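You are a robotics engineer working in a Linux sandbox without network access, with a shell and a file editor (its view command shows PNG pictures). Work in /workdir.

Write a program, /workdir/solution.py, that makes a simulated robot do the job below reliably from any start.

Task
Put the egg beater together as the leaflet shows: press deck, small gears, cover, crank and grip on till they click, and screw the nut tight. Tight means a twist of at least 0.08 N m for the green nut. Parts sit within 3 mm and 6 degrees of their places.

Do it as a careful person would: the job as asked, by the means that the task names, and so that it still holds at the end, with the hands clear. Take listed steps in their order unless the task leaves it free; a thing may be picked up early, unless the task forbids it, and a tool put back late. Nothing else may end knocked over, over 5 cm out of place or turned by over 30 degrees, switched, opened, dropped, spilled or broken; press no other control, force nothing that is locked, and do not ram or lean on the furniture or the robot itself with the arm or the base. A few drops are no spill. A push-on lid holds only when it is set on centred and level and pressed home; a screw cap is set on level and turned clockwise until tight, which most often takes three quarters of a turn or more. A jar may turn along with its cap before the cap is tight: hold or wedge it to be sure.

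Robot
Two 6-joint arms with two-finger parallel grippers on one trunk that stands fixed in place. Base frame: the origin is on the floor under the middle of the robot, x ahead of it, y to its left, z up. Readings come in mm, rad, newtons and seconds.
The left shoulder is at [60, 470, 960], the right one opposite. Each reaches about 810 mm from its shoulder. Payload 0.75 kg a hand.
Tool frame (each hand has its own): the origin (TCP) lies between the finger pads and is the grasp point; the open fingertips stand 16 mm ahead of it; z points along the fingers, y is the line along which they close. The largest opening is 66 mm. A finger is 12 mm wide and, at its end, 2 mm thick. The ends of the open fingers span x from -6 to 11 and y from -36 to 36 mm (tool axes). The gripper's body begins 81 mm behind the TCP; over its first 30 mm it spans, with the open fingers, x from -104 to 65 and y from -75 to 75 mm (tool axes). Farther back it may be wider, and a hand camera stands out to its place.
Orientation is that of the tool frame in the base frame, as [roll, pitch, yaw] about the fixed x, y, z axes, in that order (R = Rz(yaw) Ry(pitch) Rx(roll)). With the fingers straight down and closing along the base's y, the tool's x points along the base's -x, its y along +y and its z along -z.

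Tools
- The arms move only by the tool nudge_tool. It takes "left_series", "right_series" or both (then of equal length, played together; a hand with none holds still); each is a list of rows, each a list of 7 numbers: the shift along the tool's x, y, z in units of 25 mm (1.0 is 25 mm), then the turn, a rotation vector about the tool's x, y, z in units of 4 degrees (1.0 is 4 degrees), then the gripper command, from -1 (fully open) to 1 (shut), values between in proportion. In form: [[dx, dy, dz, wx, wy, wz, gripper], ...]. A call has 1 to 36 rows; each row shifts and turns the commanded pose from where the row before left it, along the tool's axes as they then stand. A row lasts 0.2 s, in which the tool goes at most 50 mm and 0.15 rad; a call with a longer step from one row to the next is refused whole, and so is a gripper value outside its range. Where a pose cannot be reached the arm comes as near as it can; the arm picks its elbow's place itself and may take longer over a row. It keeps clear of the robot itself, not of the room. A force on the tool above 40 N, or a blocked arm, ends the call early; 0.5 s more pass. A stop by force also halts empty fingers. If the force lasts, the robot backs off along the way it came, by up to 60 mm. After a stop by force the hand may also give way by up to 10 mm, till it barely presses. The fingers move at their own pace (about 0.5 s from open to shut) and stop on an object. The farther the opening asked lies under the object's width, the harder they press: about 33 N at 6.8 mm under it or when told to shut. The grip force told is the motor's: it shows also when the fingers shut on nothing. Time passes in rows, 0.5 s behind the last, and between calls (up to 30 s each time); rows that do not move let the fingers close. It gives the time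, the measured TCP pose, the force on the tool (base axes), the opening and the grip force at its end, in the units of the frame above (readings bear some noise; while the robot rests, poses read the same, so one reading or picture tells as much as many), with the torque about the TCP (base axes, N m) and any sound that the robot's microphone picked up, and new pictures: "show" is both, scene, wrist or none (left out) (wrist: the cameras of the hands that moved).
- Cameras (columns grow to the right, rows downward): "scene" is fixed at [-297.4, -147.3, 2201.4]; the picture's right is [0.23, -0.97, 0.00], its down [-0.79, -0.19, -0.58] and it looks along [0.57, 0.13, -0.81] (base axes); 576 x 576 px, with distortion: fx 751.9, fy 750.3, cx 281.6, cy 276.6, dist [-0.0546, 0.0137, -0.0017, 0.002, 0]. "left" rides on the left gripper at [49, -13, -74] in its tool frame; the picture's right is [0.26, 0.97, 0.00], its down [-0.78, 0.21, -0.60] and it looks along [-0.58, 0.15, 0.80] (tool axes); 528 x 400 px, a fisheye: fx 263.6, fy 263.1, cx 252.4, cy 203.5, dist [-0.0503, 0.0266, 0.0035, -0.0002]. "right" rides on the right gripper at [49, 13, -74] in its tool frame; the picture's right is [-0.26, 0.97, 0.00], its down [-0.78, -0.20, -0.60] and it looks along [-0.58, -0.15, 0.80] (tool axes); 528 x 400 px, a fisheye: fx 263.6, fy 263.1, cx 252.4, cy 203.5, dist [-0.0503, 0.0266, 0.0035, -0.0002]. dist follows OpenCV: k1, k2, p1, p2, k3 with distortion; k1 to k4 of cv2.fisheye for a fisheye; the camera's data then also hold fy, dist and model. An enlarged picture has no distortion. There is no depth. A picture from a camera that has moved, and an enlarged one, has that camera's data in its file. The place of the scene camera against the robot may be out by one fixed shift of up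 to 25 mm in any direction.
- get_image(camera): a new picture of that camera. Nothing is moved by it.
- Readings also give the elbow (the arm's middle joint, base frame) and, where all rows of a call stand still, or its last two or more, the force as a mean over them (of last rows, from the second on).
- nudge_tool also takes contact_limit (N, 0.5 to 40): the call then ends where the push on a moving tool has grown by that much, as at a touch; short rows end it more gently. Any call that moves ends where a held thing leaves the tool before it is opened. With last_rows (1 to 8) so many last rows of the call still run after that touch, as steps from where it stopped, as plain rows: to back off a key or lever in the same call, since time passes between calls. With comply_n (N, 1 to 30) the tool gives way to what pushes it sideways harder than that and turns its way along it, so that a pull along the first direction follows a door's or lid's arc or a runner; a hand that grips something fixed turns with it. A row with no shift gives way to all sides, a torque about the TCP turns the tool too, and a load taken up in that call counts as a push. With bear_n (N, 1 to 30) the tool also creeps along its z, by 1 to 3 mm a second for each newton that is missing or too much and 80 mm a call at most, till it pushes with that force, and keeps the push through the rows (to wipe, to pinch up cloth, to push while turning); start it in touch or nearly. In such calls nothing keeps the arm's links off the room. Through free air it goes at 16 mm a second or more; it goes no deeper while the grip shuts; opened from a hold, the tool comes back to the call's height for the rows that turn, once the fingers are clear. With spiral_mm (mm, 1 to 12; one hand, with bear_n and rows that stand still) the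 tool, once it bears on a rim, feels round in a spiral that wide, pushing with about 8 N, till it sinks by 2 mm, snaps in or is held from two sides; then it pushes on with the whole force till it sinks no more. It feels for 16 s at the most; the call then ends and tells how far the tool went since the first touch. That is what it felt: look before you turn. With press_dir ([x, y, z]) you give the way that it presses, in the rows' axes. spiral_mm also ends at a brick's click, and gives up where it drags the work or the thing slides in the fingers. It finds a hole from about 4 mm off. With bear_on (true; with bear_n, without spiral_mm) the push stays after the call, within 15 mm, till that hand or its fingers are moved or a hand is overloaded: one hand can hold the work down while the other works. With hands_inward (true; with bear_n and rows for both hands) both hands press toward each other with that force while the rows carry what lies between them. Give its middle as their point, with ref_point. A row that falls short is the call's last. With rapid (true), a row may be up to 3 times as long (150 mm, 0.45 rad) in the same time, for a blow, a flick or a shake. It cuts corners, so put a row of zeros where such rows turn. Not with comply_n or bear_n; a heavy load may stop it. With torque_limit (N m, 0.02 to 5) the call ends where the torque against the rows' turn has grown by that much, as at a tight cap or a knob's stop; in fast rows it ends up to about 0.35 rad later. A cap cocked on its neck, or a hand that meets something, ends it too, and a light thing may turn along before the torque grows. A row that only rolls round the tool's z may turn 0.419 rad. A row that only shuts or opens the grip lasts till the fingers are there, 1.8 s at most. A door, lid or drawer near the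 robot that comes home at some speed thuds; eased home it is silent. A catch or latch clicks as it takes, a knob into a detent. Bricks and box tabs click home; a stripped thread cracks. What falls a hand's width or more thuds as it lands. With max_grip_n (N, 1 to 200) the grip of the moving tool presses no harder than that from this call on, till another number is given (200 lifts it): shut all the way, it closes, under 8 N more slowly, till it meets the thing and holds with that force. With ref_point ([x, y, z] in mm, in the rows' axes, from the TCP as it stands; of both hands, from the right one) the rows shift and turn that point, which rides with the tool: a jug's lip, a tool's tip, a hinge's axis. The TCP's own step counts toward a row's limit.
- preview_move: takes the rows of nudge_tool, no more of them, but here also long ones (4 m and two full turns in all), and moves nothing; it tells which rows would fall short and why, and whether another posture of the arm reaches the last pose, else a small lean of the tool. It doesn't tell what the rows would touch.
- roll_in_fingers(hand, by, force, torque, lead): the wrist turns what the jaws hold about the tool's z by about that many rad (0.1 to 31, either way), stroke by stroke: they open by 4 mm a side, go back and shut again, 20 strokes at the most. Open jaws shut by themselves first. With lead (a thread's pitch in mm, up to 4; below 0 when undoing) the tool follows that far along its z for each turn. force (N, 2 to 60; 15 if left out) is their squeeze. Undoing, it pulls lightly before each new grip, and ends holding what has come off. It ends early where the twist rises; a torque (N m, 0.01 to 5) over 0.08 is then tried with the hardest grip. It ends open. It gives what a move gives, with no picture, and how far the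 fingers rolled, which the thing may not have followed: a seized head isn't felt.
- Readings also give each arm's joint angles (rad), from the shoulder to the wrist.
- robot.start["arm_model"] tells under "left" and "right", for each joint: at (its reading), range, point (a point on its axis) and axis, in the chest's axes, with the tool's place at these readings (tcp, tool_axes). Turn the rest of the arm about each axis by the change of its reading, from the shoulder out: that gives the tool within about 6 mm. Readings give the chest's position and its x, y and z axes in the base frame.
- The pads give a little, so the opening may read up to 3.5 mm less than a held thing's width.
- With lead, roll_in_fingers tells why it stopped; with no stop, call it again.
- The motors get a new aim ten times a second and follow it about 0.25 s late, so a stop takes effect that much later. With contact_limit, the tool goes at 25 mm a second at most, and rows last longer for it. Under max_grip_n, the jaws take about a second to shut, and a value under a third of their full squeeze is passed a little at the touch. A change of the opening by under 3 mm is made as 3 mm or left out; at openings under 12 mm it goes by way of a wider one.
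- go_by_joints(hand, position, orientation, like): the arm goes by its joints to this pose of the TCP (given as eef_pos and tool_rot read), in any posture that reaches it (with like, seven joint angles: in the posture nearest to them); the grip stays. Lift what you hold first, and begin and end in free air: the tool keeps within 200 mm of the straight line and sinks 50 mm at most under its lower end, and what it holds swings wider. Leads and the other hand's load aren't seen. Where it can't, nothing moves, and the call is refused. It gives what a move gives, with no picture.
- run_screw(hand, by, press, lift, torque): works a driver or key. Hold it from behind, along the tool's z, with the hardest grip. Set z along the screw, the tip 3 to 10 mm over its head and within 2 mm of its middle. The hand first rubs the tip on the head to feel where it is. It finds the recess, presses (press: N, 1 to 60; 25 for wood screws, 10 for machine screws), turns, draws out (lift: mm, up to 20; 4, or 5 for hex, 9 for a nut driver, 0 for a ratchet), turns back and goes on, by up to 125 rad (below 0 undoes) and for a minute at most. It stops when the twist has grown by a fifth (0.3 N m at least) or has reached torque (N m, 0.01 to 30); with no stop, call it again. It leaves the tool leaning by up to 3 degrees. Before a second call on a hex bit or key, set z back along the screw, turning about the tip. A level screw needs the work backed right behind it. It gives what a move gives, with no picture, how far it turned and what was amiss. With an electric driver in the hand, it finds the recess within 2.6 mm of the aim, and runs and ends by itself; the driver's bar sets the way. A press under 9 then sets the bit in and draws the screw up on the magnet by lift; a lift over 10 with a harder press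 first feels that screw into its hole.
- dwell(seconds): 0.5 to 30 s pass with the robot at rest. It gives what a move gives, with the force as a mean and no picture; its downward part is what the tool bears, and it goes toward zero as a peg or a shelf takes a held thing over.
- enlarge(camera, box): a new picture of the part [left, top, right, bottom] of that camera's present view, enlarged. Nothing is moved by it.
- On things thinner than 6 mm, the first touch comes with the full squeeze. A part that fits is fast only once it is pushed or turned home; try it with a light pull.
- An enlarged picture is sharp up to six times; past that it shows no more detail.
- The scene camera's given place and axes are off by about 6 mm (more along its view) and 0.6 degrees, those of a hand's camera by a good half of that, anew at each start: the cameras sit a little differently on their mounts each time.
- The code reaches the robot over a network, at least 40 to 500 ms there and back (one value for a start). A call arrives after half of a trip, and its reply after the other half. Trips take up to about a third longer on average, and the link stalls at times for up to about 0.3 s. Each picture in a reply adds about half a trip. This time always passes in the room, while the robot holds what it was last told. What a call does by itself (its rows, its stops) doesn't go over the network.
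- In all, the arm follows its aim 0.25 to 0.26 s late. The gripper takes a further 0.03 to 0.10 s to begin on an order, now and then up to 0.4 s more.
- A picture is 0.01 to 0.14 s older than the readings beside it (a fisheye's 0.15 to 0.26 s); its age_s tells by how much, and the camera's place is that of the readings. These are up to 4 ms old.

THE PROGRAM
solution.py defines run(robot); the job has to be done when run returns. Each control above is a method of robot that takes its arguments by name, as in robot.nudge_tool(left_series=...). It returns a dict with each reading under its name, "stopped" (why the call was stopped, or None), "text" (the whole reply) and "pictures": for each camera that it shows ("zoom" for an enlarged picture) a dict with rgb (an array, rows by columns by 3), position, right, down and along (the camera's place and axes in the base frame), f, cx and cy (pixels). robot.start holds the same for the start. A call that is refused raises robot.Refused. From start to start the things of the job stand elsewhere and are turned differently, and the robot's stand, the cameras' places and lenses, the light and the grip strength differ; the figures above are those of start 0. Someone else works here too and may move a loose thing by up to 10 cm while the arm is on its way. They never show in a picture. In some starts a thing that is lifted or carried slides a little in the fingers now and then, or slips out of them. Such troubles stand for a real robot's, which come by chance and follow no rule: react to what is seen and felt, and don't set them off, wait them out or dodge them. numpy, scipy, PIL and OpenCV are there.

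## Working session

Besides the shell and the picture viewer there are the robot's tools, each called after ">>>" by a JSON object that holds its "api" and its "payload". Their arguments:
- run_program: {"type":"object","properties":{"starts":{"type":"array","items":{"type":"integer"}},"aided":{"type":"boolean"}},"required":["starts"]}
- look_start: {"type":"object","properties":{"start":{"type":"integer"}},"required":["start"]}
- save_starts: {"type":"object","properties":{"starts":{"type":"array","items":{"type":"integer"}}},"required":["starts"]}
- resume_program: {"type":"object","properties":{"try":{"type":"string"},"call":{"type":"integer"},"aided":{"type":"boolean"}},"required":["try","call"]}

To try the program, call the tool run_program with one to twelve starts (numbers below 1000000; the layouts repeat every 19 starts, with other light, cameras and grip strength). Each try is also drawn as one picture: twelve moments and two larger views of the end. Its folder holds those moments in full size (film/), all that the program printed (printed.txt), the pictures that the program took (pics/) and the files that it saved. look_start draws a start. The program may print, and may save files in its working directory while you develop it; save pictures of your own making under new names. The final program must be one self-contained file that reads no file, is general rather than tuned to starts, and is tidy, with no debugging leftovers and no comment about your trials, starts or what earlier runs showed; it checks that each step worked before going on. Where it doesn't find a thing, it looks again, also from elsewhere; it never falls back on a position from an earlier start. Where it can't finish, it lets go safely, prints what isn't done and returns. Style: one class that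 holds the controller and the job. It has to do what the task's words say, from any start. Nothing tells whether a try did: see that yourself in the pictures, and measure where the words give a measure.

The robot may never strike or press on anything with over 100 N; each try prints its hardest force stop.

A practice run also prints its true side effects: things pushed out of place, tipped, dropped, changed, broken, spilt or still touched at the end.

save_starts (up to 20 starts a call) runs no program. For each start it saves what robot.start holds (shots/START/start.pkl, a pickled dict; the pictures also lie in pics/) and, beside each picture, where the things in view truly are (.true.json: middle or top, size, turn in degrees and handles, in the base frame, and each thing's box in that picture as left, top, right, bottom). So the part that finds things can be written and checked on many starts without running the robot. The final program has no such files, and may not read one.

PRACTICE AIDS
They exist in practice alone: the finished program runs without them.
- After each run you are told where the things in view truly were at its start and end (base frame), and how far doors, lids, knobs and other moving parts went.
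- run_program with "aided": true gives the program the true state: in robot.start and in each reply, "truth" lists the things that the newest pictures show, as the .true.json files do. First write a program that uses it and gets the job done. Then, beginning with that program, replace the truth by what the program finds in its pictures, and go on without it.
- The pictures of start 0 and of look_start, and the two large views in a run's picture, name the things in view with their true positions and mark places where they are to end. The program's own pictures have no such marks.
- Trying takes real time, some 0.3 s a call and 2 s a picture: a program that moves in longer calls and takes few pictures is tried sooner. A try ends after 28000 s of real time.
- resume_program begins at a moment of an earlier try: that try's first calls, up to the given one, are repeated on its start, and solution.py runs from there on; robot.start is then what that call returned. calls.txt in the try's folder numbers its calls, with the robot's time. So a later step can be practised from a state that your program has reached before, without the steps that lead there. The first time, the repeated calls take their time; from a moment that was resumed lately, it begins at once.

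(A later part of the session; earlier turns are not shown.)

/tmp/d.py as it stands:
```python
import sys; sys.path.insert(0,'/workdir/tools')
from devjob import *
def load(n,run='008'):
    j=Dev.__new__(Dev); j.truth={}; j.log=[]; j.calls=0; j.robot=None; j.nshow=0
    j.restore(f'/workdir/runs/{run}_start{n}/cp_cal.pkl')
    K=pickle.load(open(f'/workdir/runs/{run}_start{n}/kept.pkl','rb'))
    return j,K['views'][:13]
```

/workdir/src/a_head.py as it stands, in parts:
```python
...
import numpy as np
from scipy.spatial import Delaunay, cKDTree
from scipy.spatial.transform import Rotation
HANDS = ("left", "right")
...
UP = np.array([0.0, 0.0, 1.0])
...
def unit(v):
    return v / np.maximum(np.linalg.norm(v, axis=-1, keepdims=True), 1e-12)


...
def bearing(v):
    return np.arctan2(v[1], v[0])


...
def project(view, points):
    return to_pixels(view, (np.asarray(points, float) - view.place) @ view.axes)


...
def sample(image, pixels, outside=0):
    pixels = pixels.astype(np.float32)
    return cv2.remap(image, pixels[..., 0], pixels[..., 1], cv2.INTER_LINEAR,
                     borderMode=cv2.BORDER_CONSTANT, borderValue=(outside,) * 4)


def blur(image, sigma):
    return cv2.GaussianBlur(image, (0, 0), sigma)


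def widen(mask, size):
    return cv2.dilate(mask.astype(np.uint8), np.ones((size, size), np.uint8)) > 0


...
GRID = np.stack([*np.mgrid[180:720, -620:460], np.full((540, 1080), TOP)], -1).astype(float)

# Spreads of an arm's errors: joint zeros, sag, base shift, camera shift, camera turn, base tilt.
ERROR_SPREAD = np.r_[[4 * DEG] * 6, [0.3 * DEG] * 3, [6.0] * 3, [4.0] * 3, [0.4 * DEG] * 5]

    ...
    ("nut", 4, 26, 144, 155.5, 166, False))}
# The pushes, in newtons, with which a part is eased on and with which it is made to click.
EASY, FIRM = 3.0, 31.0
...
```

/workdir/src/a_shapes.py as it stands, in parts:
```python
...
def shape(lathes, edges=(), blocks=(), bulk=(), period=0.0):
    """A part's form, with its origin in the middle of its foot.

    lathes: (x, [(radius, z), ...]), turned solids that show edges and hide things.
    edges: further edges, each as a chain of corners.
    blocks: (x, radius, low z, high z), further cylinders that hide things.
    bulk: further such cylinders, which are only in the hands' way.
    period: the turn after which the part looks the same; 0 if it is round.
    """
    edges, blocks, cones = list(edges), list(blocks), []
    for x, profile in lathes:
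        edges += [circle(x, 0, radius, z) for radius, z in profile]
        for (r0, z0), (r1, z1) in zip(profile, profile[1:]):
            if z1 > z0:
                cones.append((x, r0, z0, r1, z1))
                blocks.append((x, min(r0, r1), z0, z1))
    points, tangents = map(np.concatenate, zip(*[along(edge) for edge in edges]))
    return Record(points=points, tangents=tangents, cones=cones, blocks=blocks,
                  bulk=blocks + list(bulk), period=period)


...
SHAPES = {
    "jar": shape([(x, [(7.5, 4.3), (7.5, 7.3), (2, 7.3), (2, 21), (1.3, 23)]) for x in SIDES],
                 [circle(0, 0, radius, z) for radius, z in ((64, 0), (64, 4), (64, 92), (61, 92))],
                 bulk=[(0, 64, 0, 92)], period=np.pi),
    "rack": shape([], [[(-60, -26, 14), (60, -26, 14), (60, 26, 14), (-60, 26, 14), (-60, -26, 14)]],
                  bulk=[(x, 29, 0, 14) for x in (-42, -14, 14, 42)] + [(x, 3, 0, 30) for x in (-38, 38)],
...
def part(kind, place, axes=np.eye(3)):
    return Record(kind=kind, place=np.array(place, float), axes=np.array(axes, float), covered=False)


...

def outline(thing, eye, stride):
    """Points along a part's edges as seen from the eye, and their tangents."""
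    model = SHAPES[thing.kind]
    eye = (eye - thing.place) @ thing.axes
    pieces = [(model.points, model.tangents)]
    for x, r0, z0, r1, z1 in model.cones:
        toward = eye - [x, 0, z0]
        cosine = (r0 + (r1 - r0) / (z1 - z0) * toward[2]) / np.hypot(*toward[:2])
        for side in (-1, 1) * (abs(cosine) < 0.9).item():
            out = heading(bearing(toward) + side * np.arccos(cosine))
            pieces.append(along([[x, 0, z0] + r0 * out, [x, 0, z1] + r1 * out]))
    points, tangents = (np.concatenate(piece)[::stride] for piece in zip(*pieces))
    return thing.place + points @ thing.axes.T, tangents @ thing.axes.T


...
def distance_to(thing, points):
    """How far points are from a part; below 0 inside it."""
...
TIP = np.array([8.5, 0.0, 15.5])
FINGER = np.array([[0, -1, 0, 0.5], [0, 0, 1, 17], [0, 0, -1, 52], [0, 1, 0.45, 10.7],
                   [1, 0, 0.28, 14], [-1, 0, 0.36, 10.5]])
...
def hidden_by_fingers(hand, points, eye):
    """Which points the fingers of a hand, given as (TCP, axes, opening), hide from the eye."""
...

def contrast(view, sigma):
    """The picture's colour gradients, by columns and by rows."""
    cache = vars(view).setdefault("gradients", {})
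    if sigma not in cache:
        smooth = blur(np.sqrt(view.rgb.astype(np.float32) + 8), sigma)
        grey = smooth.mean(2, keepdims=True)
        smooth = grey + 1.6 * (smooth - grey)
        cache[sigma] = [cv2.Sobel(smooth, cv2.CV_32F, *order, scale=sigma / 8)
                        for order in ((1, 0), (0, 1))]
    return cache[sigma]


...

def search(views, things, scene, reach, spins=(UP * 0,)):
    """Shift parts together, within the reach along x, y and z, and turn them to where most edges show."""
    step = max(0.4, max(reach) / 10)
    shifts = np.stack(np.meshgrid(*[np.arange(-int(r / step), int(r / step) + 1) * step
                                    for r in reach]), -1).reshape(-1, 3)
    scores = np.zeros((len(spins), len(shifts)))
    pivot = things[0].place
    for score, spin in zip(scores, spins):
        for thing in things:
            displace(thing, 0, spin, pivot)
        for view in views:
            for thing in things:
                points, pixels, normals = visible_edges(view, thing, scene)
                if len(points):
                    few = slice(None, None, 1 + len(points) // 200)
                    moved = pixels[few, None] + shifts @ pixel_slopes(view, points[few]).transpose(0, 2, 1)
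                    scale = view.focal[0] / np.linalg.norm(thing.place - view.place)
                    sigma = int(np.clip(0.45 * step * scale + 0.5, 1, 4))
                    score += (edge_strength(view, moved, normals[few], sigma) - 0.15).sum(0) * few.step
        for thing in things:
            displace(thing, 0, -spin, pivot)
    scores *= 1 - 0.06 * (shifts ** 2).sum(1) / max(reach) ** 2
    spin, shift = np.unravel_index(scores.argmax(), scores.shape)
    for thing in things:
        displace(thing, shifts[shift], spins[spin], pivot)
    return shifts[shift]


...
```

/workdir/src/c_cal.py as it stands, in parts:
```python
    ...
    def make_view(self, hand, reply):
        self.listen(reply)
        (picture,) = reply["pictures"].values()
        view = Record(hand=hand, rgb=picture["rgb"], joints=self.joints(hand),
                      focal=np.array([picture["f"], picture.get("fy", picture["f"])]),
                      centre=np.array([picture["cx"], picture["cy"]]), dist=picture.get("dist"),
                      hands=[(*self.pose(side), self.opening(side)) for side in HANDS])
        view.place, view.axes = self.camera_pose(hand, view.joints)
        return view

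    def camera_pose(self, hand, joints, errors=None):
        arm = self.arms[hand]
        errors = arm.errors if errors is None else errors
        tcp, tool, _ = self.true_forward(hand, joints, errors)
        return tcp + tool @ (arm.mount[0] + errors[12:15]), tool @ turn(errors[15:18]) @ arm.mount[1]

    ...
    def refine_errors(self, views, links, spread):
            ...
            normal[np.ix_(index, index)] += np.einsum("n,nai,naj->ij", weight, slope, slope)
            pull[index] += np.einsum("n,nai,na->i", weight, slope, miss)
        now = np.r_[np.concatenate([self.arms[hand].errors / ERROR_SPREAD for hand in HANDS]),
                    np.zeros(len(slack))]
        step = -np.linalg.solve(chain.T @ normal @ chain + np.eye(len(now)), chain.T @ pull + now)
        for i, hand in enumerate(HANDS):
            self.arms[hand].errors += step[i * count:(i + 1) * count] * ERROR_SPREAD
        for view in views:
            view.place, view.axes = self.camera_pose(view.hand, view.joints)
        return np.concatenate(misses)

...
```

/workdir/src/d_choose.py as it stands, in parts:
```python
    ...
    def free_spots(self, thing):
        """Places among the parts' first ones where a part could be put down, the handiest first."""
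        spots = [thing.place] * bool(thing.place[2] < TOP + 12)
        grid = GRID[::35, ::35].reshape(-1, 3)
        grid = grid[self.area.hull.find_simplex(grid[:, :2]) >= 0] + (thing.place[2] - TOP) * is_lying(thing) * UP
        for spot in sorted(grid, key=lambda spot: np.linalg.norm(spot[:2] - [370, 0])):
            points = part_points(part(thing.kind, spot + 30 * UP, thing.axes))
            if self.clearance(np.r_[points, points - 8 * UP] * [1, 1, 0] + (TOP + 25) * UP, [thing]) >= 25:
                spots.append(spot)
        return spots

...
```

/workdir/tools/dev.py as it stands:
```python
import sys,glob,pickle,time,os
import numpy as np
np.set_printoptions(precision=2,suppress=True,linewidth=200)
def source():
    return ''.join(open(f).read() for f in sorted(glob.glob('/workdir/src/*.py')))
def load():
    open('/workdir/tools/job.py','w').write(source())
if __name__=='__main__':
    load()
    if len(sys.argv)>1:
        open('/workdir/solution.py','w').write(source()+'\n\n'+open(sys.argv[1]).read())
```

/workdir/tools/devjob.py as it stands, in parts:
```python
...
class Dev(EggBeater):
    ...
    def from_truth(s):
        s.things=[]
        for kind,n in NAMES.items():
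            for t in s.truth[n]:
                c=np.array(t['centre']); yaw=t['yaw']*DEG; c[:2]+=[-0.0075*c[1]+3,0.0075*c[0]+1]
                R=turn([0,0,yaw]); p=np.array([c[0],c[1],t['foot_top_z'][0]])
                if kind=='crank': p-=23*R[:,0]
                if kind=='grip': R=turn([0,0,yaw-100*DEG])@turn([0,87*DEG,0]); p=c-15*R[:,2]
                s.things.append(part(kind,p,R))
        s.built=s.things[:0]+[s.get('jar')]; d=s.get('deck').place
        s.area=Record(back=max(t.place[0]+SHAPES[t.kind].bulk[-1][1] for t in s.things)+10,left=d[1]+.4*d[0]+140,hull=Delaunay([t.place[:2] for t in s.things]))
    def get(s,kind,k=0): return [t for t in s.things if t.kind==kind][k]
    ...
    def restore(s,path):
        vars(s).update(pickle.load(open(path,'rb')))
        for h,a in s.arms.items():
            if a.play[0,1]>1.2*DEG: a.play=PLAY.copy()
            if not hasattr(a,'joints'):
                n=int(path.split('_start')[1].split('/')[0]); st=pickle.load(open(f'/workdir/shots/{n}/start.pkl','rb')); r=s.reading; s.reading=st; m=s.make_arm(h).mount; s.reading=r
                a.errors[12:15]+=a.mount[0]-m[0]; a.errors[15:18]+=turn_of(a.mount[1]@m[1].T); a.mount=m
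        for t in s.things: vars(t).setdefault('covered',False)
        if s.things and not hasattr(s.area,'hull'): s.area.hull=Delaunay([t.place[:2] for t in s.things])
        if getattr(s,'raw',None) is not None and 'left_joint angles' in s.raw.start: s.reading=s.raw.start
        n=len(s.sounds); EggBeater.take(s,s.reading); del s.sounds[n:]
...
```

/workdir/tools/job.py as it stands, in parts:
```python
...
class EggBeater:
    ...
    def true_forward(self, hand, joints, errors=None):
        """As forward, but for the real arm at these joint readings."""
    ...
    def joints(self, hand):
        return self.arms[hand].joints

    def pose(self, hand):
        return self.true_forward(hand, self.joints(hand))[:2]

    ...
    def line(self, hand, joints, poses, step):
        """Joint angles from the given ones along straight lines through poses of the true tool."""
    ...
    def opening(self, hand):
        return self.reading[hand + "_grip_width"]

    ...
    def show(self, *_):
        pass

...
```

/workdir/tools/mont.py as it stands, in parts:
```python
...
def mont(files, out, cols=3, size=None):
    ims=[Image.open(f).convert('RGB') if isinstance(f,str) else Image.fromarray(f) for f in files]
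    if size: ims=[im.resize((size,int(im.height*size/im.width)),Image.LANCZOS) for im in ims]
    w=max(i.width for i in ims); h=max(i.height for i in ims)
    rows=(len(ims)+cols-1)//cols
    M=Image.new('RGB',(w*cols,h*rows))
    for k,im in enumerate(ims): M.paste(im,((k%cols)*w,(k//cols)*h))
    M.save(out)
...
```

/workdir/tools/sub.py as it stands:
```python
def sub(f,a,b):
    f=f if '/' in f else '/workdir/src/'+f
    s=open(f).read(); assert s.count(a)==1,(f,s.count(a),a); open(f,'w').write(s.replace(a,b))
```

View /workdir/v/a.png

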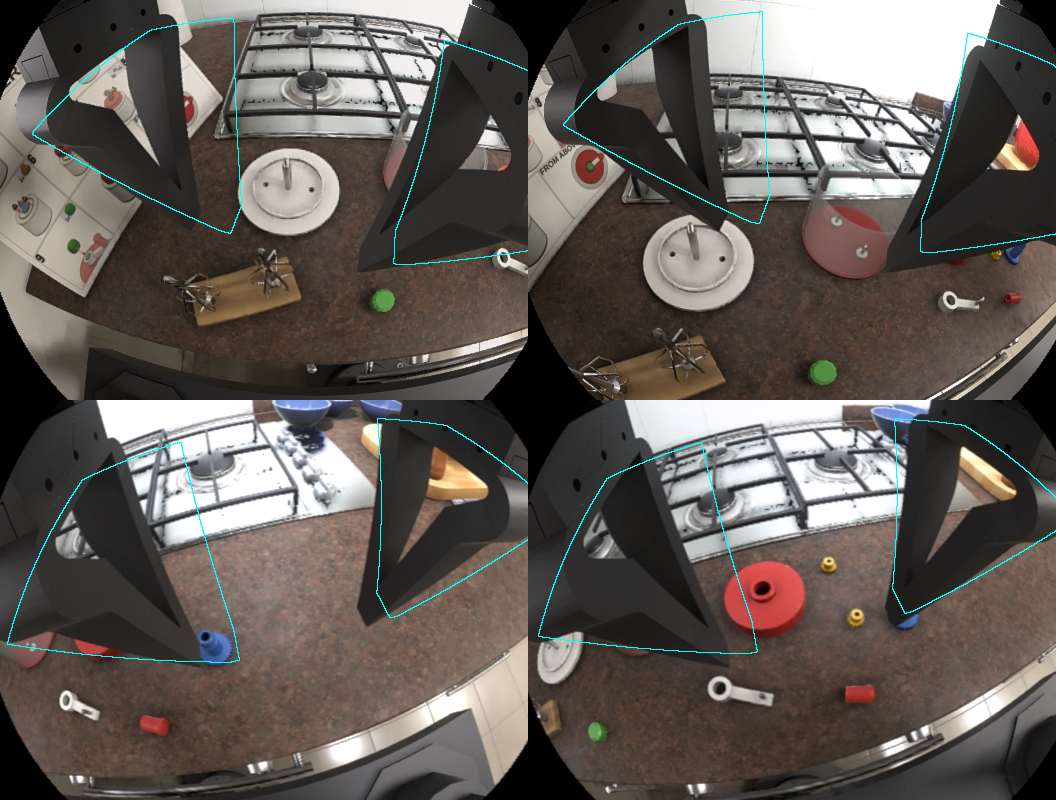

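```bash
cd /workdir; python3 - <<'E'
import sys; sys.path.insert(0,'tools')
from sub import sub
sub('c_cal.py','''        view = Record(hand=hand, rgb=picture["rgb"], joints=self.joints(hand),
                      focal=np.array([picture["f"], picture.get("fy", picture["f"])]),
                      centre=np.array([picture["cx"], picture["cy"]]), dist=picture.get("dist"),
                      hands=[(*self.pose(side), self.opening(side)) for side in HANDS])
        view.place, view.axes = self.camera_pose(hand, view.joints)
        return view
''','''        view = Record(hand=hand, rgb=picture["rgb"], joints=self.joints(hand), dist=picture.get("dist"),
                      focal=np.array([picture["f"], picture.get("fy", picture["f"])]),
                      centre=np.array([picture["cx"], picture["cy"]]),
                      arms=[(side, self.joints(side), self.opening(side)) for side in HANDS])
        self.place_view(view)
        return view

    def place_view(self, view):
        view.place, view.axes = self.camera_pose(view.hand, view.joints)
        view.hands = [(*self.true_forward(side, joints)[:2], opening) for side, joints, opening in view.arms]
''')
sub('c_cal.py','''            view.place, view.axes = self.camera_pose(view.hand, view.joints)
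        return np.conc''','''            self.place_view(view)
        return np.conc''')
sub('a_shapes.py','''def search(views, things, scene, reach, spins=(UP * 0,)):
    """Shift parts together, within the reach along x, y and z, and turn them to where most edges show."""
''','''def search(views, things, scene, reach, spins=(UP * 0,)):
    """Shift parts together, within the reach along x, y and z, and turn them to where most edges show."""
''')
sub('a_shapes.py','''    pivot = things[0].place
    for score''','''    pivot = middle(things[0])
    for score''')
sub('a_shapes.py','''def outline(thing, eye, stride):''','''def middle(thing):
    return thing.place + thing.axes @ SHAPES[thing.kind].middle


def outline(thing, eye, stride):''')
sub('a_shapes.py','''    return Record(points=points, tangents=tangents, cones=cones, blocks=blocks,
                  bulk=blocks + list(bulk), period=period)''','''    return Record(points=points, tangents=tangents, cones=cones, blocks=blocks, bulk=blocks + list(bulk),
                  period=period, middle=np.array([19 * (period > 4), 0, points[:, 2].max() / 2]))''')
E
cat >> /tmp/d.py <<'E'
_load=load
def load(n,run='008'):
    j,V=_load(n,run)
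    for v in V:
        if not hasattr(v,'arms'): v.arms=[(v.hand,v.joints,66.0)]; j.place_view(v)
    return j,V
E
cat > src/c_find.py <<'E'
    # ---- Finding the parts ----

    @staticmethod
    def tints(views, points):
        """Redness, blueness and lightness against the worktop, as most views show them at a grid of points."""
        layers = []
        for view in views:
            shades = np.log(view.rgb.astype(np.float32) + 8)
            strip = GRID[170:340:6, 170:870:6]
            shades -= np.median(sample(shades, project(view, strip))[shown(view, strip)], 0)
            layers.append(np.ma.array(sample(shades, project(view, points)),
                                      mask=np.dstack([widen(~shown(view, points), 5)] * 3)))
        red, green, blue = np.ma.median(np.ma.array(layers), 0).filled(-3).transpose(2, 0, 1)
        return np.dstack([red - green, blue - green, (red + green + blue) / 3]).astype(np.float32)

    def map_area(self, tints):
        """Note where the worktop is bare, where the hob begins and where the leaflet does."""
        plain = ~widen((np.abs(blur(tints, 1.5)) > [0.11, 0.09, 0.4]).any(2), 5)
        _, labels, stats, _ = cv2.connectedComponentsWithStats(plain.astype(np.uint8), connectivity=4)
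        bare = widen(labels == 1 + stats[1:, cv2.CC_STAT_AREA].argmax(), 5)
        x, y = CELLS[..., 0], CELLS[..., 1]
        columns = np.abs(y[0] + 80) < 280
        front = np.percentile(np.where(bare, x, 999)[:, columns].min(0), 70)
        back = np.median(np.where(bare, x, 0)[:, columns].max(0))
        self.area = Record(front=front, back=back, left=np.inf, bare=~widen(~bare, 41))

    @staticmethod
    def likeness(tints, *kinds):
        """How much each cell has the colour of one of these parts, from 0 to 1."""
        return np.max([np.exp(-0.5 * (((tints - LOOKS[kind].tint) / LOOKS[kind].spread) ** 2).sum(2))
                       for kind in kinds], 0)

    @staticmethod
    def blob(likeness, inner, outer):
        """The middle of the best patch that fills a disc and leaves a ring round it empty; None if it is poor."""
        radius = np.linalg.norm(np.mgrid[-45:46, -45:46] * 2.0, axis=0)
        disc, ring = radius <= inner, (radius > outer) & (radius <= outer + 10)
        score = cv2.filter2D(likeness, -1, disc / disc.sum() - 1.5 * ring / ring.sum(), borderType=cv2.BORDER_CONSTANT)
        peak = np.unravel_index(score.argmax(), score.shape)
        labels = cv2.connectedComponents(widen(likeness > 0.3, 3).astype(np.uint8))[1]
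        near = np.linalg.norm(CELLS - CELLS[peak], axis=2)
        patch = np.isin(labels, labels[near <= inner]) & (labels > 0) & (near < 1.6 * outer)
        if score[peak] < 0.15:
            return None
        return CELLS[peak] if outer < 1.5 * inner else CELLS[patch].mean(0), score[peak]

    def find(self, thing, views, tints):
        """Find a part on the worktop by its colour, and fit it to the views."""
        looks = LOOKS[thing.kind]
        free = (CELLS[..., 0] > self.area.front) & (CELLS[..., 0] < self.area.back)
        for other in self.things:
            free &= distance_to(other, CELLS.reshape(-1, 3) + 3 * UP).reshape(free.shape) > 8
        spot, score = self.blob(self.likeness(tints, thing.kind) * free, looks.inner, looks.outer)
        return spot, score

E
python3 - <<'E'
import sys; sys.path.insert(0,'/workdir/tools')
from sub import sub
sub('a_head.py','''
# Spreads of an arm's''','''CELLS = GRID[::2, ::2]

# Spreads of an arm's''')
sub('a_head.py','''# The pushes, in''','''# How each part looks from above: its tint and the spread of that, the radius that it fills and the
# radius beyond which it ends.
LOOKS = {kind: Record(**dict(zip(("tint", "spread", "inner", "outer"), row))) for kind, *row in (
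    ("deck", (-0.24, 0.11, 0.95), (0.15, 0.15, 0.3), 62, 70),
    ("cover", (0.8, 0.02, 0.15), (0.22, 0.2, 0.5), 48, 58),
    ("jar", (0.27, 0.05, 0.12), (0.13, 0.1, 0.35), 60, 68),
    ("rack", (-0.02, -0.23, 0.3), (0.14, 0.09, 0.35), 24, 62),
    ("crank", (-0.24, 0.11, 0.95), (0.15, 0.15, 0.35), 12, 48),
    ("drive", (-0.65, 0.65, -0.15), (0.25, 0.25, 0.7), 14, 32),
    ("gear", (0.0, -1.1, 0.15), (0.25, 0.35, 0.7), 7, 16),
    ("nut", (-0.7, -0.57, 0.4), (0.25, 0.25, 0.7), 10, 19),
    ("grip", (0.85, 0.0, 0.0), (0.22, 0.2, 0.5), 8, 22))}
# The pushes, in''')
sub('a_shapes.py','''def contrast(view''','''def shown(view, points):
    """Which points, of an array of any shape, a whole picture shows from near enough."""
    pixels = project(view, points)
    seen = ((pixels > 0) & (pixels < np.array(view.rgb.shape[1::-1]) - 1)).all(-1)
    seen &= (np.linalg.norm(pixels - view.centre, axis=-1) < 265) & (np.linalg.norm(points - view.place, axis=-1) < 450)
    for hand in view.hands:
        seen[seen] = ~hidden_by_fingers(hand, points[seen], view.place)
    return seen


def contrast(view''')
sub('a_shapes.py','[0, 0, -1, 52]','[0, 0, -1, 75]')
E
python3 tools/dev.py; cd /tmp; cat > d4.py <<'E'
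from d import *
ims=[]
for n in range(10):
    j,V=load(n); j.from_truth(); T=j.things; A=j.area; j.things=[]; t0=time.time()
    F=j.tints(V,CELLS+7*UP); j.map_area(F)
    o=f'{n} front {j.area.front:.0f} back {j.area.back:.0f} ({A.back:.0f}) '
    for k in ['deck','cover','jar','rack','crank','drive','gear','gear','nut','grip']:
        t=part(k,[0,0,0]); spot,sc=j.find(t,V,F)
        true=min((x for x in T if x.kind==k),key=lambda x:np.linalg.norm((middle(x)-spot)[:2]))
        o+=f'{k} {np.linalg.norm((middle(true)-spot)[:2]):.0f}/{sc:.2f} '
        j.things.append(true)
    print(o,round(time.time()-t0,1))
    if n in(1,3,5,9):
        M=np.dstack([F[...,0],0*F[...,0],F[...,1]]); M=M-M.mean(2,keepdims=True)+F[...,2:]
        im=(np.exp(M)*[100,75,65]).clip(0,255).astype(np.uint8); b=j.area.bare; im[widen(b,3)&~b]=(0,255,255)
        im[np.abs(CELLS[...,1]+.4*CELLS[...,0]-A.left)<1.5]=(255,255,0); im[np.abs(CELLS[...,0]-j.area.back)<1]=(0,255,0); im[np.abs(CELLS[...,0]-j.area.front)<1]=(0,255,0)
        ims.append(im[::-1,::-1].copy())
mont(ims,'/workdir/v/a.png',2)
E
python3 d4.py
```

```text
0 front 328 back 638 (624) deck 5/0.79 cover 13/0.75 jar 4/0.52 rack 2/0.67 crank 409/0.71 drive 4/0.88 gear 3/0.83 gear 3/0.75 nut 2/0.99 grip 3/0.73  4.0
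1 front 290 back 600 (576) deck 20/0.75 cover 10/0.85 jar 13/0.62 rack 16/0.61 crank 386/0.61 drive 12/0.92 gear 10/0.87 gear 13/0.82 nut 12/0.92 grip 11/0.63  4.3
2 front 322 back 630 (624) deck 5/0.85 cover 2/0.84 jar 13/0.56 rack 13/0.77 crank 9/0.70 drive 11/0.93 gear 10/0.76 gear 13/0.66 nut 10/0.91 grip 10/0.85  4.1
3 front 268 back 534 (524) deck 9/0.57 cover 13/0.78 jar 9/0.45 rack 11/0.49 crank 8/0.72 drive 7/0.83 gear 7/0.83 gear 6/0.59 nut 8/0.93 grip 7/0.86  4.5
4 front 280 back 572 (581) deck 6/0.70 cover 2/0.84 jar 6/0.49 rack 2/0.72 crank 411/0.91 drive 7/0.89 gear 3/0.76 gear 9/0.71 nut 8/0.92 grip 5/0.83  4.3Traceback (most recent call last):
  File "/tmp/d4.py", line 8, in <module>
    t=part(k,[0,0,0]); spot,sc=j.find(t,V,F)
                               ~~~~~~^^^^^^^
  File "/workdir/tools/job.py", line 1065, in find
    spot, score = self.blob(self.likeness(tints, thing.kind) * free, looks.inner, looks.outer)
    ^^^^^^^^^^^
TypeError: cannot unpack non-iterable NoneType object
```

View /workdir/v/a.png

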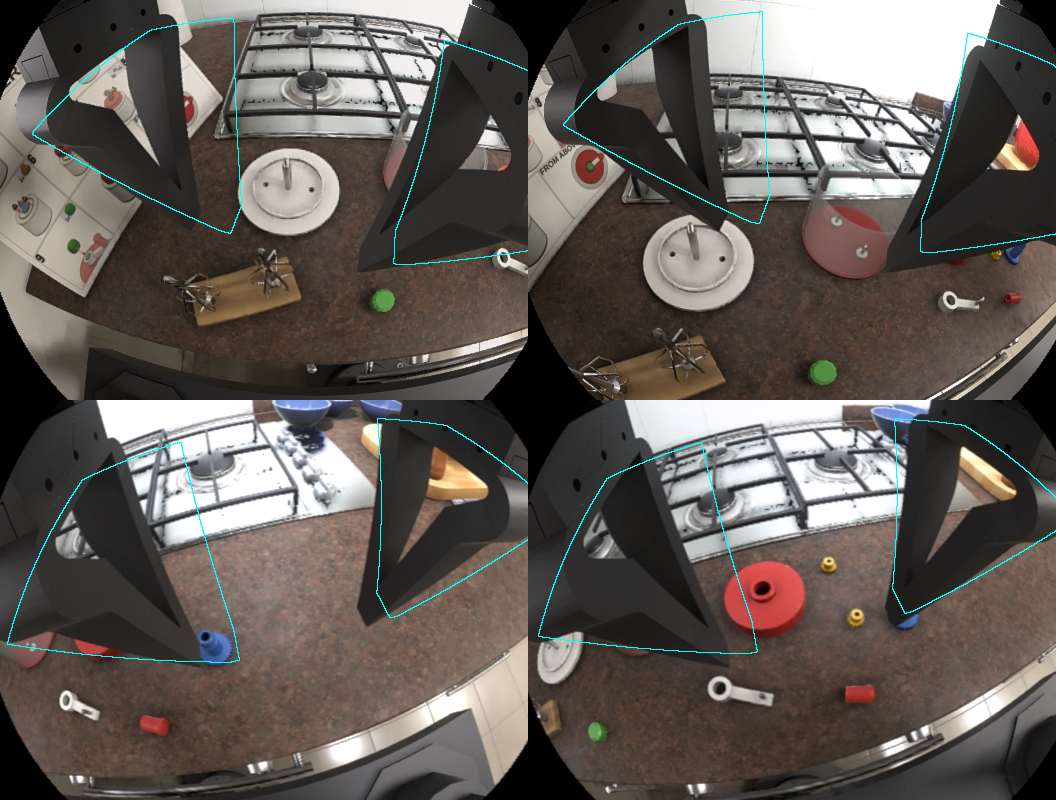

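```bash
cd /workdir; python3 - <<'E'
import sys; sys.path.insert(0,'/workdir/tools')
from sub import sub
sub('c_find.py','''        front = np.percentile(np.where(bare, x, 999)[:, columns].min(0), 70)
        back = np.median(np.where(bare, x, 0)[:, columns].max(0))
        self.area = Record(front=front, back=back, left=np.inf, bare=~widen(~bare, 41))
''','''        front = np.percentile(np.where(bare, x, 999)[:, columns].min(0), 70)
        back = np.percentile(np.where(bare, x, 0)[:, columns].max(0), 60)
        bare &= (x > front) & (x < back)
        whole = cv2.fillConvexPoly(np.zeros(bare.shape, np.uint8), cv2.convexHull(cv2.findNonZero(np.uint8(bare))), 1) > 0
        rows = (x[:, 0] > front + 60) & (x[:, 0] < back - 20)
        left = np.percentile(np.where(whole, y + 0.4 * x, 0)[rows].max(1), 75)
        self.area = Record(back=back - 10, left=left - 10, whole=whole, bare=~widen(~bare, 41))
''')
sub('c_find.py','''        free = (CELLS[..., 0] > self.area.front) & (CELLS[..., 0] < self.area.back)
''','''        free = self.area.whole.copy()
''')
sub('/tmp/d4.py',"front {j.area.front:.0f} back {j.area.back:.0f} ({A.back:.0f})","back {j.area.back:.0f} ({A.back:.0f}) left {j.area.left:.0f} ({A.left:.0f})")
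sub('/tmp/d4.py',"im[np.abs(CELLS[...,0]-j.area.front)<1]=(0,255,0)","b=j.area.whole; im[widen(b,3)&~b]=(255,0,255)")
sub('/tmp/d4.py',"t=part(k,[0,0,0]); spot,sc=j.find(t,V,F)","t=part(k,[0,0,0])\n        try: spot,sc=j.find(t,V,F)\n        except TypeError: o+=k+' NONE '; continue")
E
python3 tools/dev.py; cd /tmp; python3 d4.py
```

```text
0 back 630 (624) left 602 (565) deck 5/0.79 cover 14/0.75 jar 4/0.52 rack 2/0.67 crank 2/0.67 drive 4/0.88 gear 3/0.83 gear 3/0.75 nut 2/0.99 grip 3/0.73  4.3
1 back 590 (576) left 586 (530) deck 20/0.75 cover 10/0.85 jar 13/0.62 rack 16/0.61 crank 12/0.59 drive 12/0.92 gear 10/0.87 gear 13/0.82 nut 12/0.92 grip 11/0.63  3.6
2 back 622 (624) left 642 (606) deck 5/0.85 cover 2/0.84 jar 13/0.56 rack 13/0.77 crank 9/0.70 drive 11/0.93 gear 10/0.76 gear 13/0.66 nut 10/0.91 grip 10/0.85  3.6
3 back 540 (524) left 286 (516) deck NONE cover 13/0.78 jar 8/0.44 rack NONE crank 8/0.72 drive 7/0.83 gear 7/0.83 gear 6/0.59 nut 8/0.93 grip 7/0.86  2.9
4 back 576 (581) left 622 (583) deck 7/0.70 cover 2/0.84 jar 6/0.49 rack 2/0.72 crank 4/0.61 drive 7/0.89 gear 3/0.76 gear 9/0.71 nut 8/0.92 grip 5/0.83  3.5Traceback (most recent call last):
  File "/tmp/d4.py", line 5, in <module>
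    F=j.tints(V,CELLS+7*UP); j.map_area(F)
                             ~~~~~~~~~~^^^
  File "/workdir/tools/job.py", line 1038, in map_area
    whole = cv2.fillConvexPoly(np.zeros(bare.shape, np.uint8), cv2.convexHull(cv2.findNonZero(np.uint8(bare))), 1) > 0
                                                               ~~~~~~~~~~~~~~^^^^^^^^^^^^^^^^^^^^^^^^^^^^^^^^^
cv2.error: OpenCV(4.12.0) /io/opencv/modules/imgproc/src/convhull.cpp:143: error: (-215:Assertion failed) total >= 0 && (depth == CV_32F || depth == CV_32S) in function 'convexHull'
```

View /workdir/v/a.png

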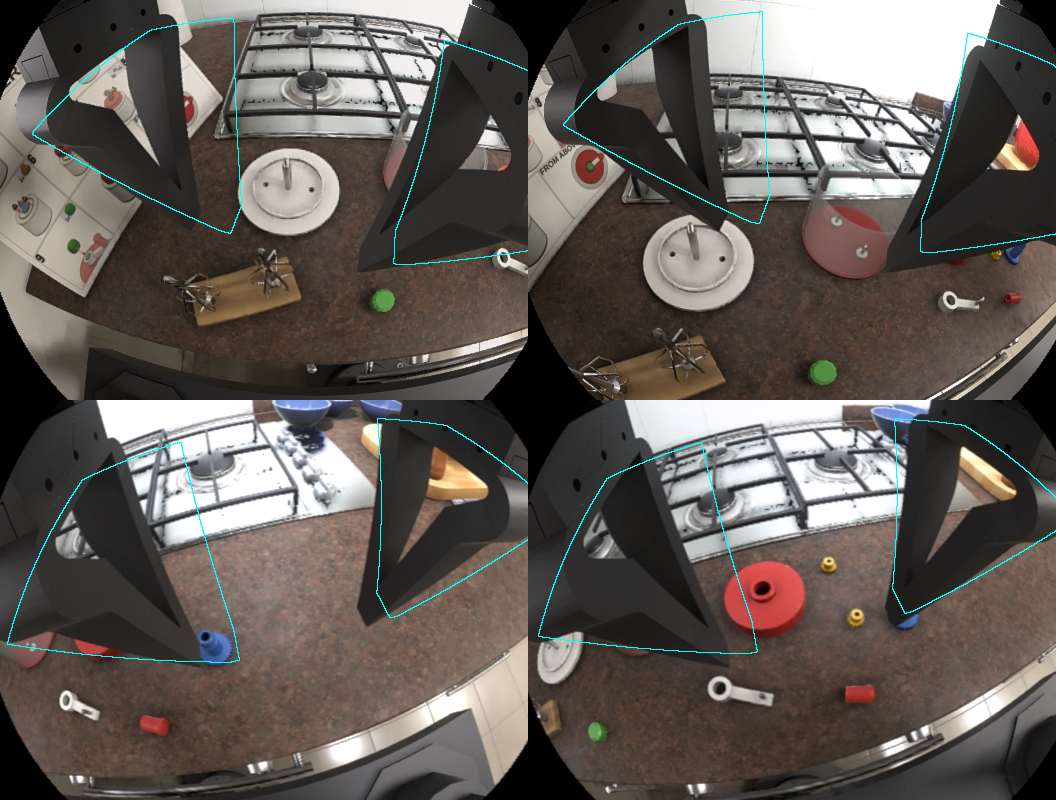

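```bash
cd /tmp; cat >> d.py <<'E'
def pic(F):
    M=np.dstack([F[...,0],0*F[...,0],F[...,1]]); M=M-M.mean(2,keepdims=True)+F[...,2:]
    return (np.exp(M)*[100,75,65]).clip(0,255).astype(np.uint8)
E
cat > d5.py <<'E'
from d import *
ims=[]
for n in (3,5,8):
    j,V=load(n)
    F=j.tints(V,CELLS+7*UP); B=blur(F,1.5)
    ims+=[pic(F)[::-1,::-1].copy(),((np.abs(B)>[0.11,0.09,0.4])*255).astype(np.uint8)[::-1,::-1].copy()]
mont(ims,'/workdir/v/a.png',2)
E
python3 d5.py && echo ok
```

```text
ok
```

View /workdir/v/a.png

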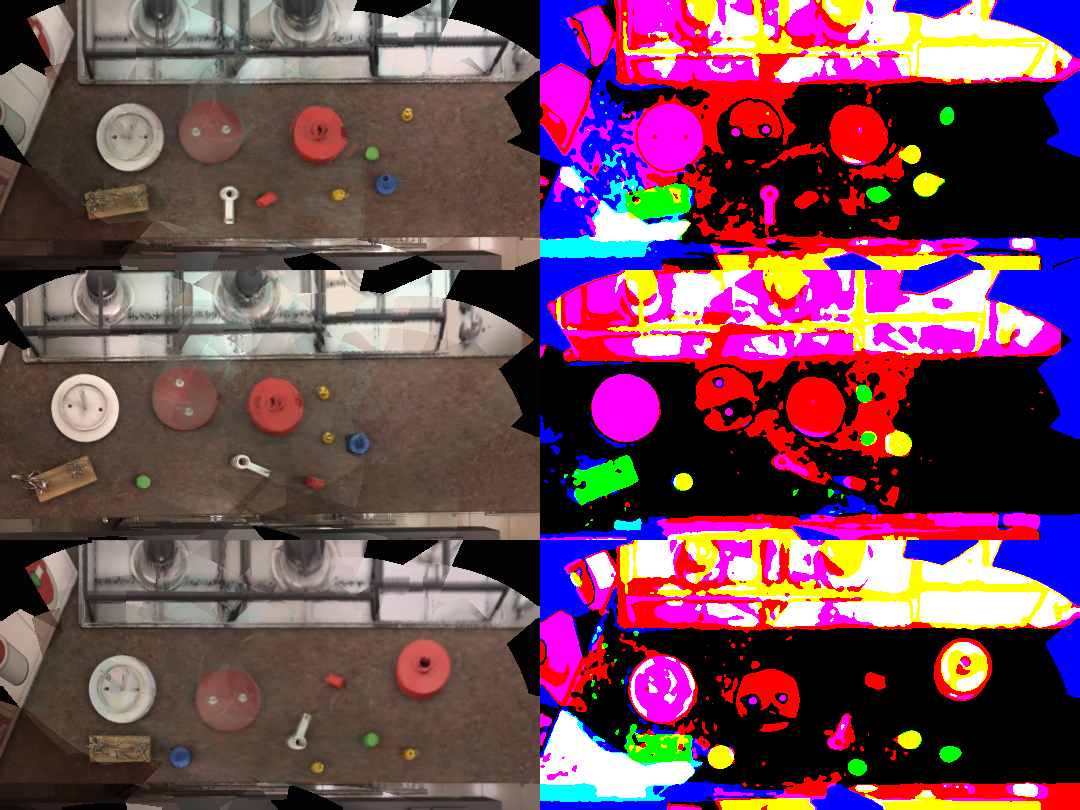

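```bash
cd /workdir; cat > src/c_find.py <<'E'
    # ---- Finding the parts ----

    @staticmethod
    def layers(views, points):
        """The logarithm of the colours that each view shows at a grid of points."""
        return np.ma.array([np.log(sample(view.rgb, project(view, points)) + np.float32(8)) for view in views],
                           mask=[np.dstack([widen(~shown(view, points), 3)] * 3) for view in views])

    def balance(self, views):
        """Note the colour in which each view shows the worktop."""
        layers = self.layers(views, GRID[160:360:4, 170:900:4]).reshape(len(views), -1, 3)
        grounds = np.ma.median(layers, 1, keepdims=True)
        for _ in range(3):
            common = np.ma.median(layers - grounds, 0)
            grounds = np.ma.median(layers - common + np.ma.median(common, 0), 1, keepdims=True)
        for view, ground in zip(views, grounds.filled(4)):
            view.ground = ground

    def tints(self, views, points):
        """Redness, blueness and lightness against the worktop, as most views show them at a grid of points."""
        layers = self.layers(views, points) - np.array([view.ground for view in views])[:, None]
        red, green, blue = np.ma.median(layers, 0).filled(-3).transpose(2, 0, 1)
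        return np.dstack([red - green, blue - green, (red + green + blue) / 3]).astype(np.float32)

    def map_area(self, tints):
        """Note where the worktop begins, where the hob does and where the leaflet's foot runs."""
        bare = (np.abs(blur(tints, 1.0) + [0, 0, 0.15]) < [0.15, 0.1, 0.5]).all(2)
        x, y = CELLS[..., 0], CELLS[..., 1]
        share = bare[:, np.abs(y[0] + 130) < 320].mean(1)
        runs = np.cumsum(share < 0.33)
        rows = x[(runs == np.bincount(runs, share).argmax()) & (share >= 0.33), 0]
        rear = (x > rows[-1] - 170) & (x < rows[-1] - 10)
        bands = ((y + 0.4 * x + 1000) / 4).astype(int)[rear]
        left = 4 * np.flatnonzero(np.bincount(bands, bare[rear]) > 60)[-1] - 1000
        self.area = Record(front=rows[0], back=rows[-1] - 8, left=left - 12)

    def inside(self, points, margin):
        """Which points are over the free strip of the worktop, by a margin."""
        x, y = points[..., 0], points[..., 1]
        return (x > self.area.front + margin) & (x < self.area.back - margin) & (y + 0.4 * x < self.area.left - margin)

    @staticmethod
    def likeness(tints, *kinds):
        """How much each cell has the colour of one of these parts, from 0 to 1."""
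        return np.max([np.exp(-0.5 * (((tints - LOOKS[kind].tint) / LOOKS[kind].spread) ** 2).sum(2))
                       for kind in kinds], 0)

    @staticmethod
    def blob(likeness, inner, outer):
        """The middle of the best patch that fills a disc and leaves a ring round it empty; None if it is poor."""
        radius = np.linalg.norm(np.mgrid[-45:46, -45:46] * 2.0, axis=0)
        disc, ring = radius <= inner, (radius > outer) & (radius <= outer + 10)
        score = cv2.filter2D(likeness, -1, disc / disc.sum() - 1.5 * ring / ring.sum(), borderType=cv2.BORDER_CONSTANT)
        peak = np.unravel_index(score.argmax(), score.shape)
        labels = cv2.connectedComponents(widen(likeness > 0.3, 3).astype(np.uint8))[1]
        near = np.linalg.norm(CELLS - CELLS[peak], axis=2)
        patch = np.isin(labels, labels[near <= inner]) & (labels > 0) & (near < 1.6 * outer)
        if score[peak] < 0.15:
            return None
        return CELLS[peak] if outer < 1.5 * inner else CELLS[patch].mean(0), score[peak]

    def find(self, thing, views, tints):
        """Find a part on the worktop by its colour, and fit it to the views."""
        looks = LOOKS[thing.kind]
        free = self.inside(CELLS, -8)
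        for other in self.things:
            free &= distance_to(other, CELLS.reshape(-1, 3) + 3 * UP).reshape(free.shape) > 8
        spot, score = self.blob(self.likeness(tints, thing.kind) * free, looks.inner, looks.outer)
        return spot, score

E
python3 - <<'E'
import sys; sys.path.insert(0,'/workdir/tools')
from sub import sub
sub('d_choose.py','grid[self.area.hull.find_simplex(grid[:, :2]) >= 0]','grid[self.inside(grid, 45)]')
sub('a_head.py','Delaunay, cKDTree','cKDTree')
sub('/workdir/tools/devjob.py',',hull=Delaunay([t.place[:2] for t in s.things]))',',front=min(t.place[0] for t in s.things)-50)')
sub('/workdir/tools/devjob.py',"        if s.things and not hasattr(s.area,'hull'): s.area.hull=Delaunay([t.place[:2] for t in s.things])\n",'')
E
python3 tools/dev.py; cd /tmp; cat > d4.py <<'E'
from d import *
ims=[]
for n in range(10):
    j,V=load(n); j.from_truth(); T=j.things; A=j.area; j.things=[]; t0=time.time()
    j.balance(V); F=j.tints(V,CELLS+7*UP); j.map_area(F)
    o=f'{n} front {j.area.front:.0f} back {j.area.back:.0f} ({A.back:.0f}) left {j.area.left:.0f} ({A.left:.0f}) '
    for k in ['deck','cover','jar','rack','crank','drive','gear','gear','nut','grip']:
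        t=part(k,[0,0,0])
        try: spot,sc=j.find(t,V,F)
        except TypeError: o+=k+' NONE '; continue
        true=min((x for x in T if x.kind==k),key=lambda x:np.linalg.norm((middle(x)-spot)[:2]))
        o+=f'{k} {np.linalg.norm((middle(true)-spot)[:2]):.0f}/{sc:.2f} '
        j.things.append(true)
    print(o,round(time.time()-t0,1))
    if n in(1,3,5,8):
        im=pic(F); b=j.inside(CELLS,0); im[widen(b,3)&~b]=(0,255,255)
        ims.append(im[::-1,::-1].copy())
mont(ims,'/workdir/v/a.png',2)
E
python3 d4.py
```

```text
0 front 326 back 634 (624) left 596 (565) deck 5/0.83 cover 14/0.73 jar 6/0.50 rack 2/0.68 crank 2/0.68 drive 5/0.87 gear 3/0.84 gear 3/0.75 nut 2/0.99 grip 3/0.72  4.3
1 front 286 back 594 (576) left 580 (530) deck 21/0.84 cover 11/0.88 jar 13/0.64 rack 16/0.64 crank 12/0.66 drive 12/0.92 gear 10/0.88 gear 13/0.83 nut 12/0.92 grip 11/0.65  4.1
2 front 318 back 626 (624) left 636 (606) deck 5/0.85 cover 2/0.84 jar 13/0.58 rack 13/0.73 crank 9/0.70 drive 11/0.94 gear 10/0.77 gear 12/0.69 nut 10/0.90 grip 10/0.86  2.9
3 front 242 back 544 (524) left 556 (516) deck 10/0.84 cover 13/0.89 jar 8/0.54 rack 9/0.70 crank 7/0.77 drive 7/0.86 gear 7/0.85 gear 5/0.60 nut 8/0.95 grip 7/0.85  3.4
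4 front 276 back 582 (581) left 616 (583) deck 7/0.73 cover 2/0.87 jar 7/0.50 rack 2/0.70 crank 4/0.65 drive 7/0.90 gear 3/0.82 gear 9/0.72 nut 8/0.89 grip 5/0.87  4.6
5 front 224 back 532 (544) left 632 (601) deck 8/0.77 cover 9/0.83 jar 9/0.59 rack 9/0.70 crank 466/0.69 drive 8/0.81 gear 8/0.67 gear 7/0.66 nut 9/0.96 grip 6/0.73  3.7
6 front 216 back 530 (511) left 548 (497) deck 7/0.85 cover 12/0.61 jar 10/0.58 rack 10/0.75 crank 8/0.66 drive 9/0.87 gear 15/0.67 gear 17/0.64 nut 12/0.94 grip 9/0.74  4.3
7 front 234 back 536 (517) left 592 (566) deck 9/0.85 cover 6/0.80 jar 8/0.50 rack 9/0.67 crank 6/0.68 drive 5/0.92 gear 5/0.89 gear 7/0.78 nut 5/0.89 grip 7/0.79  4.1
8 front 216 back 534 (484) left 552 (526) deck 5/0.91 cover 6/0.38 jar 6/0.52 rack 4/0.66 crank 392/0.79 drive 5/0.86 gear 5/0.87 gear 3/0.83 nut 4/0.94 grip 7/0.84  4.3
9 front 222 back 528 (509) left 544 (532) deck 6/0.92 cover 11/0.85 jar 11/0.64 rack 6/0.69 crank 8/0.78 drive 12/0.59 gear 19/0.82 gear 10/0.73 nut 12/0.84 grip 13/0.56  4.0
```

View /workdir/v/a.png

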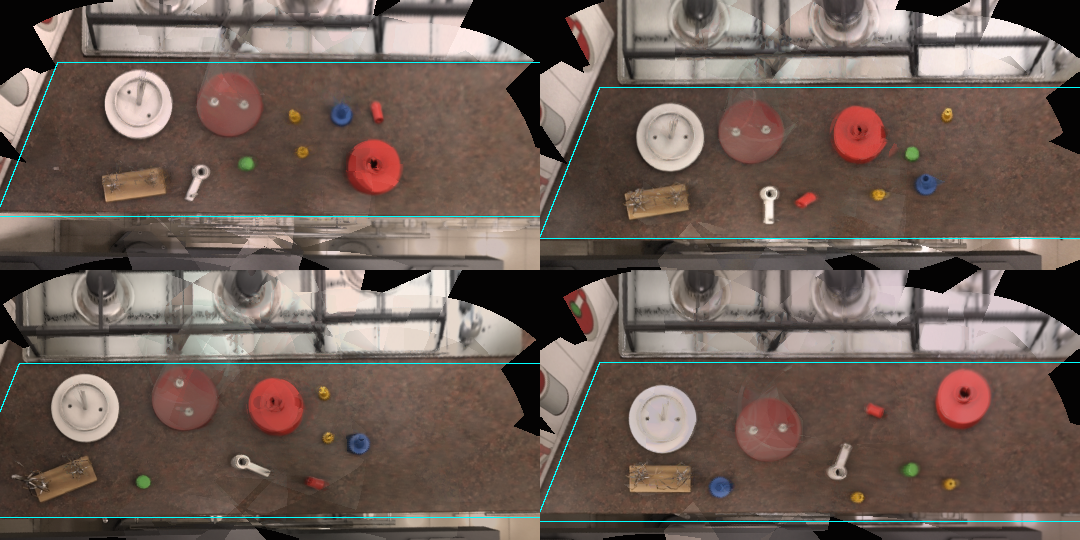

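```bash
cd /tmp; cat > w1.py <<'E'
from d import *
ims=[]
for f,k in (('019_start3/s000_locate_whisk',0),('019_start3/s005_sight_whisk',1),('019_start0/s004_sight_whisk',1)):
    D=pickle.load(open(f'/workdir/runs/{f}.pkl','rb')); v=D['views'][k]; t=D['shown'][0] if k==0 or '004' in f else D['built'][1]
    d=unit((t.place-v.place)*[1,1,0]); side=np.cross(d,UP)
    r,z=np.meshgrid(np.arange(-32,32,.16),np.arange(112,-4,-.16))
    im=sample(v.rgb,project(v,t.place+r[...,None]*side+z[...,None]*t.axes[:,2])).copy()
    for zz in range(0,110,10): y=int((112-zz)/.16); cv2.line(im,(0,y),(12,y),(0,255,0)); cv2.putText(im,str(zz),(14,y+4),0,.4,(0,255,0))
    for rr in range(-30,31,10): x=int((rr+32)/.16); cv2.line(im,(x,0),(x,12),(0,255,0))
    ims.append(im); print(bearing(t.axes[:,0])/DEG,bearing(side)/DEG,v.place-t.place)
mont(ims,'/workdir/v/a.png',3)
E
python3 w1.py
```

```text
-80.96838980328336 -122.26302737940019 [-82.37  52.   133.82]
-91.8362671091694 -64.32368607032188 [-144.58  -69.51  130.75]
-118.03520366816741 -42.176451425862815 [-156.08 -172.27   57.95]
```

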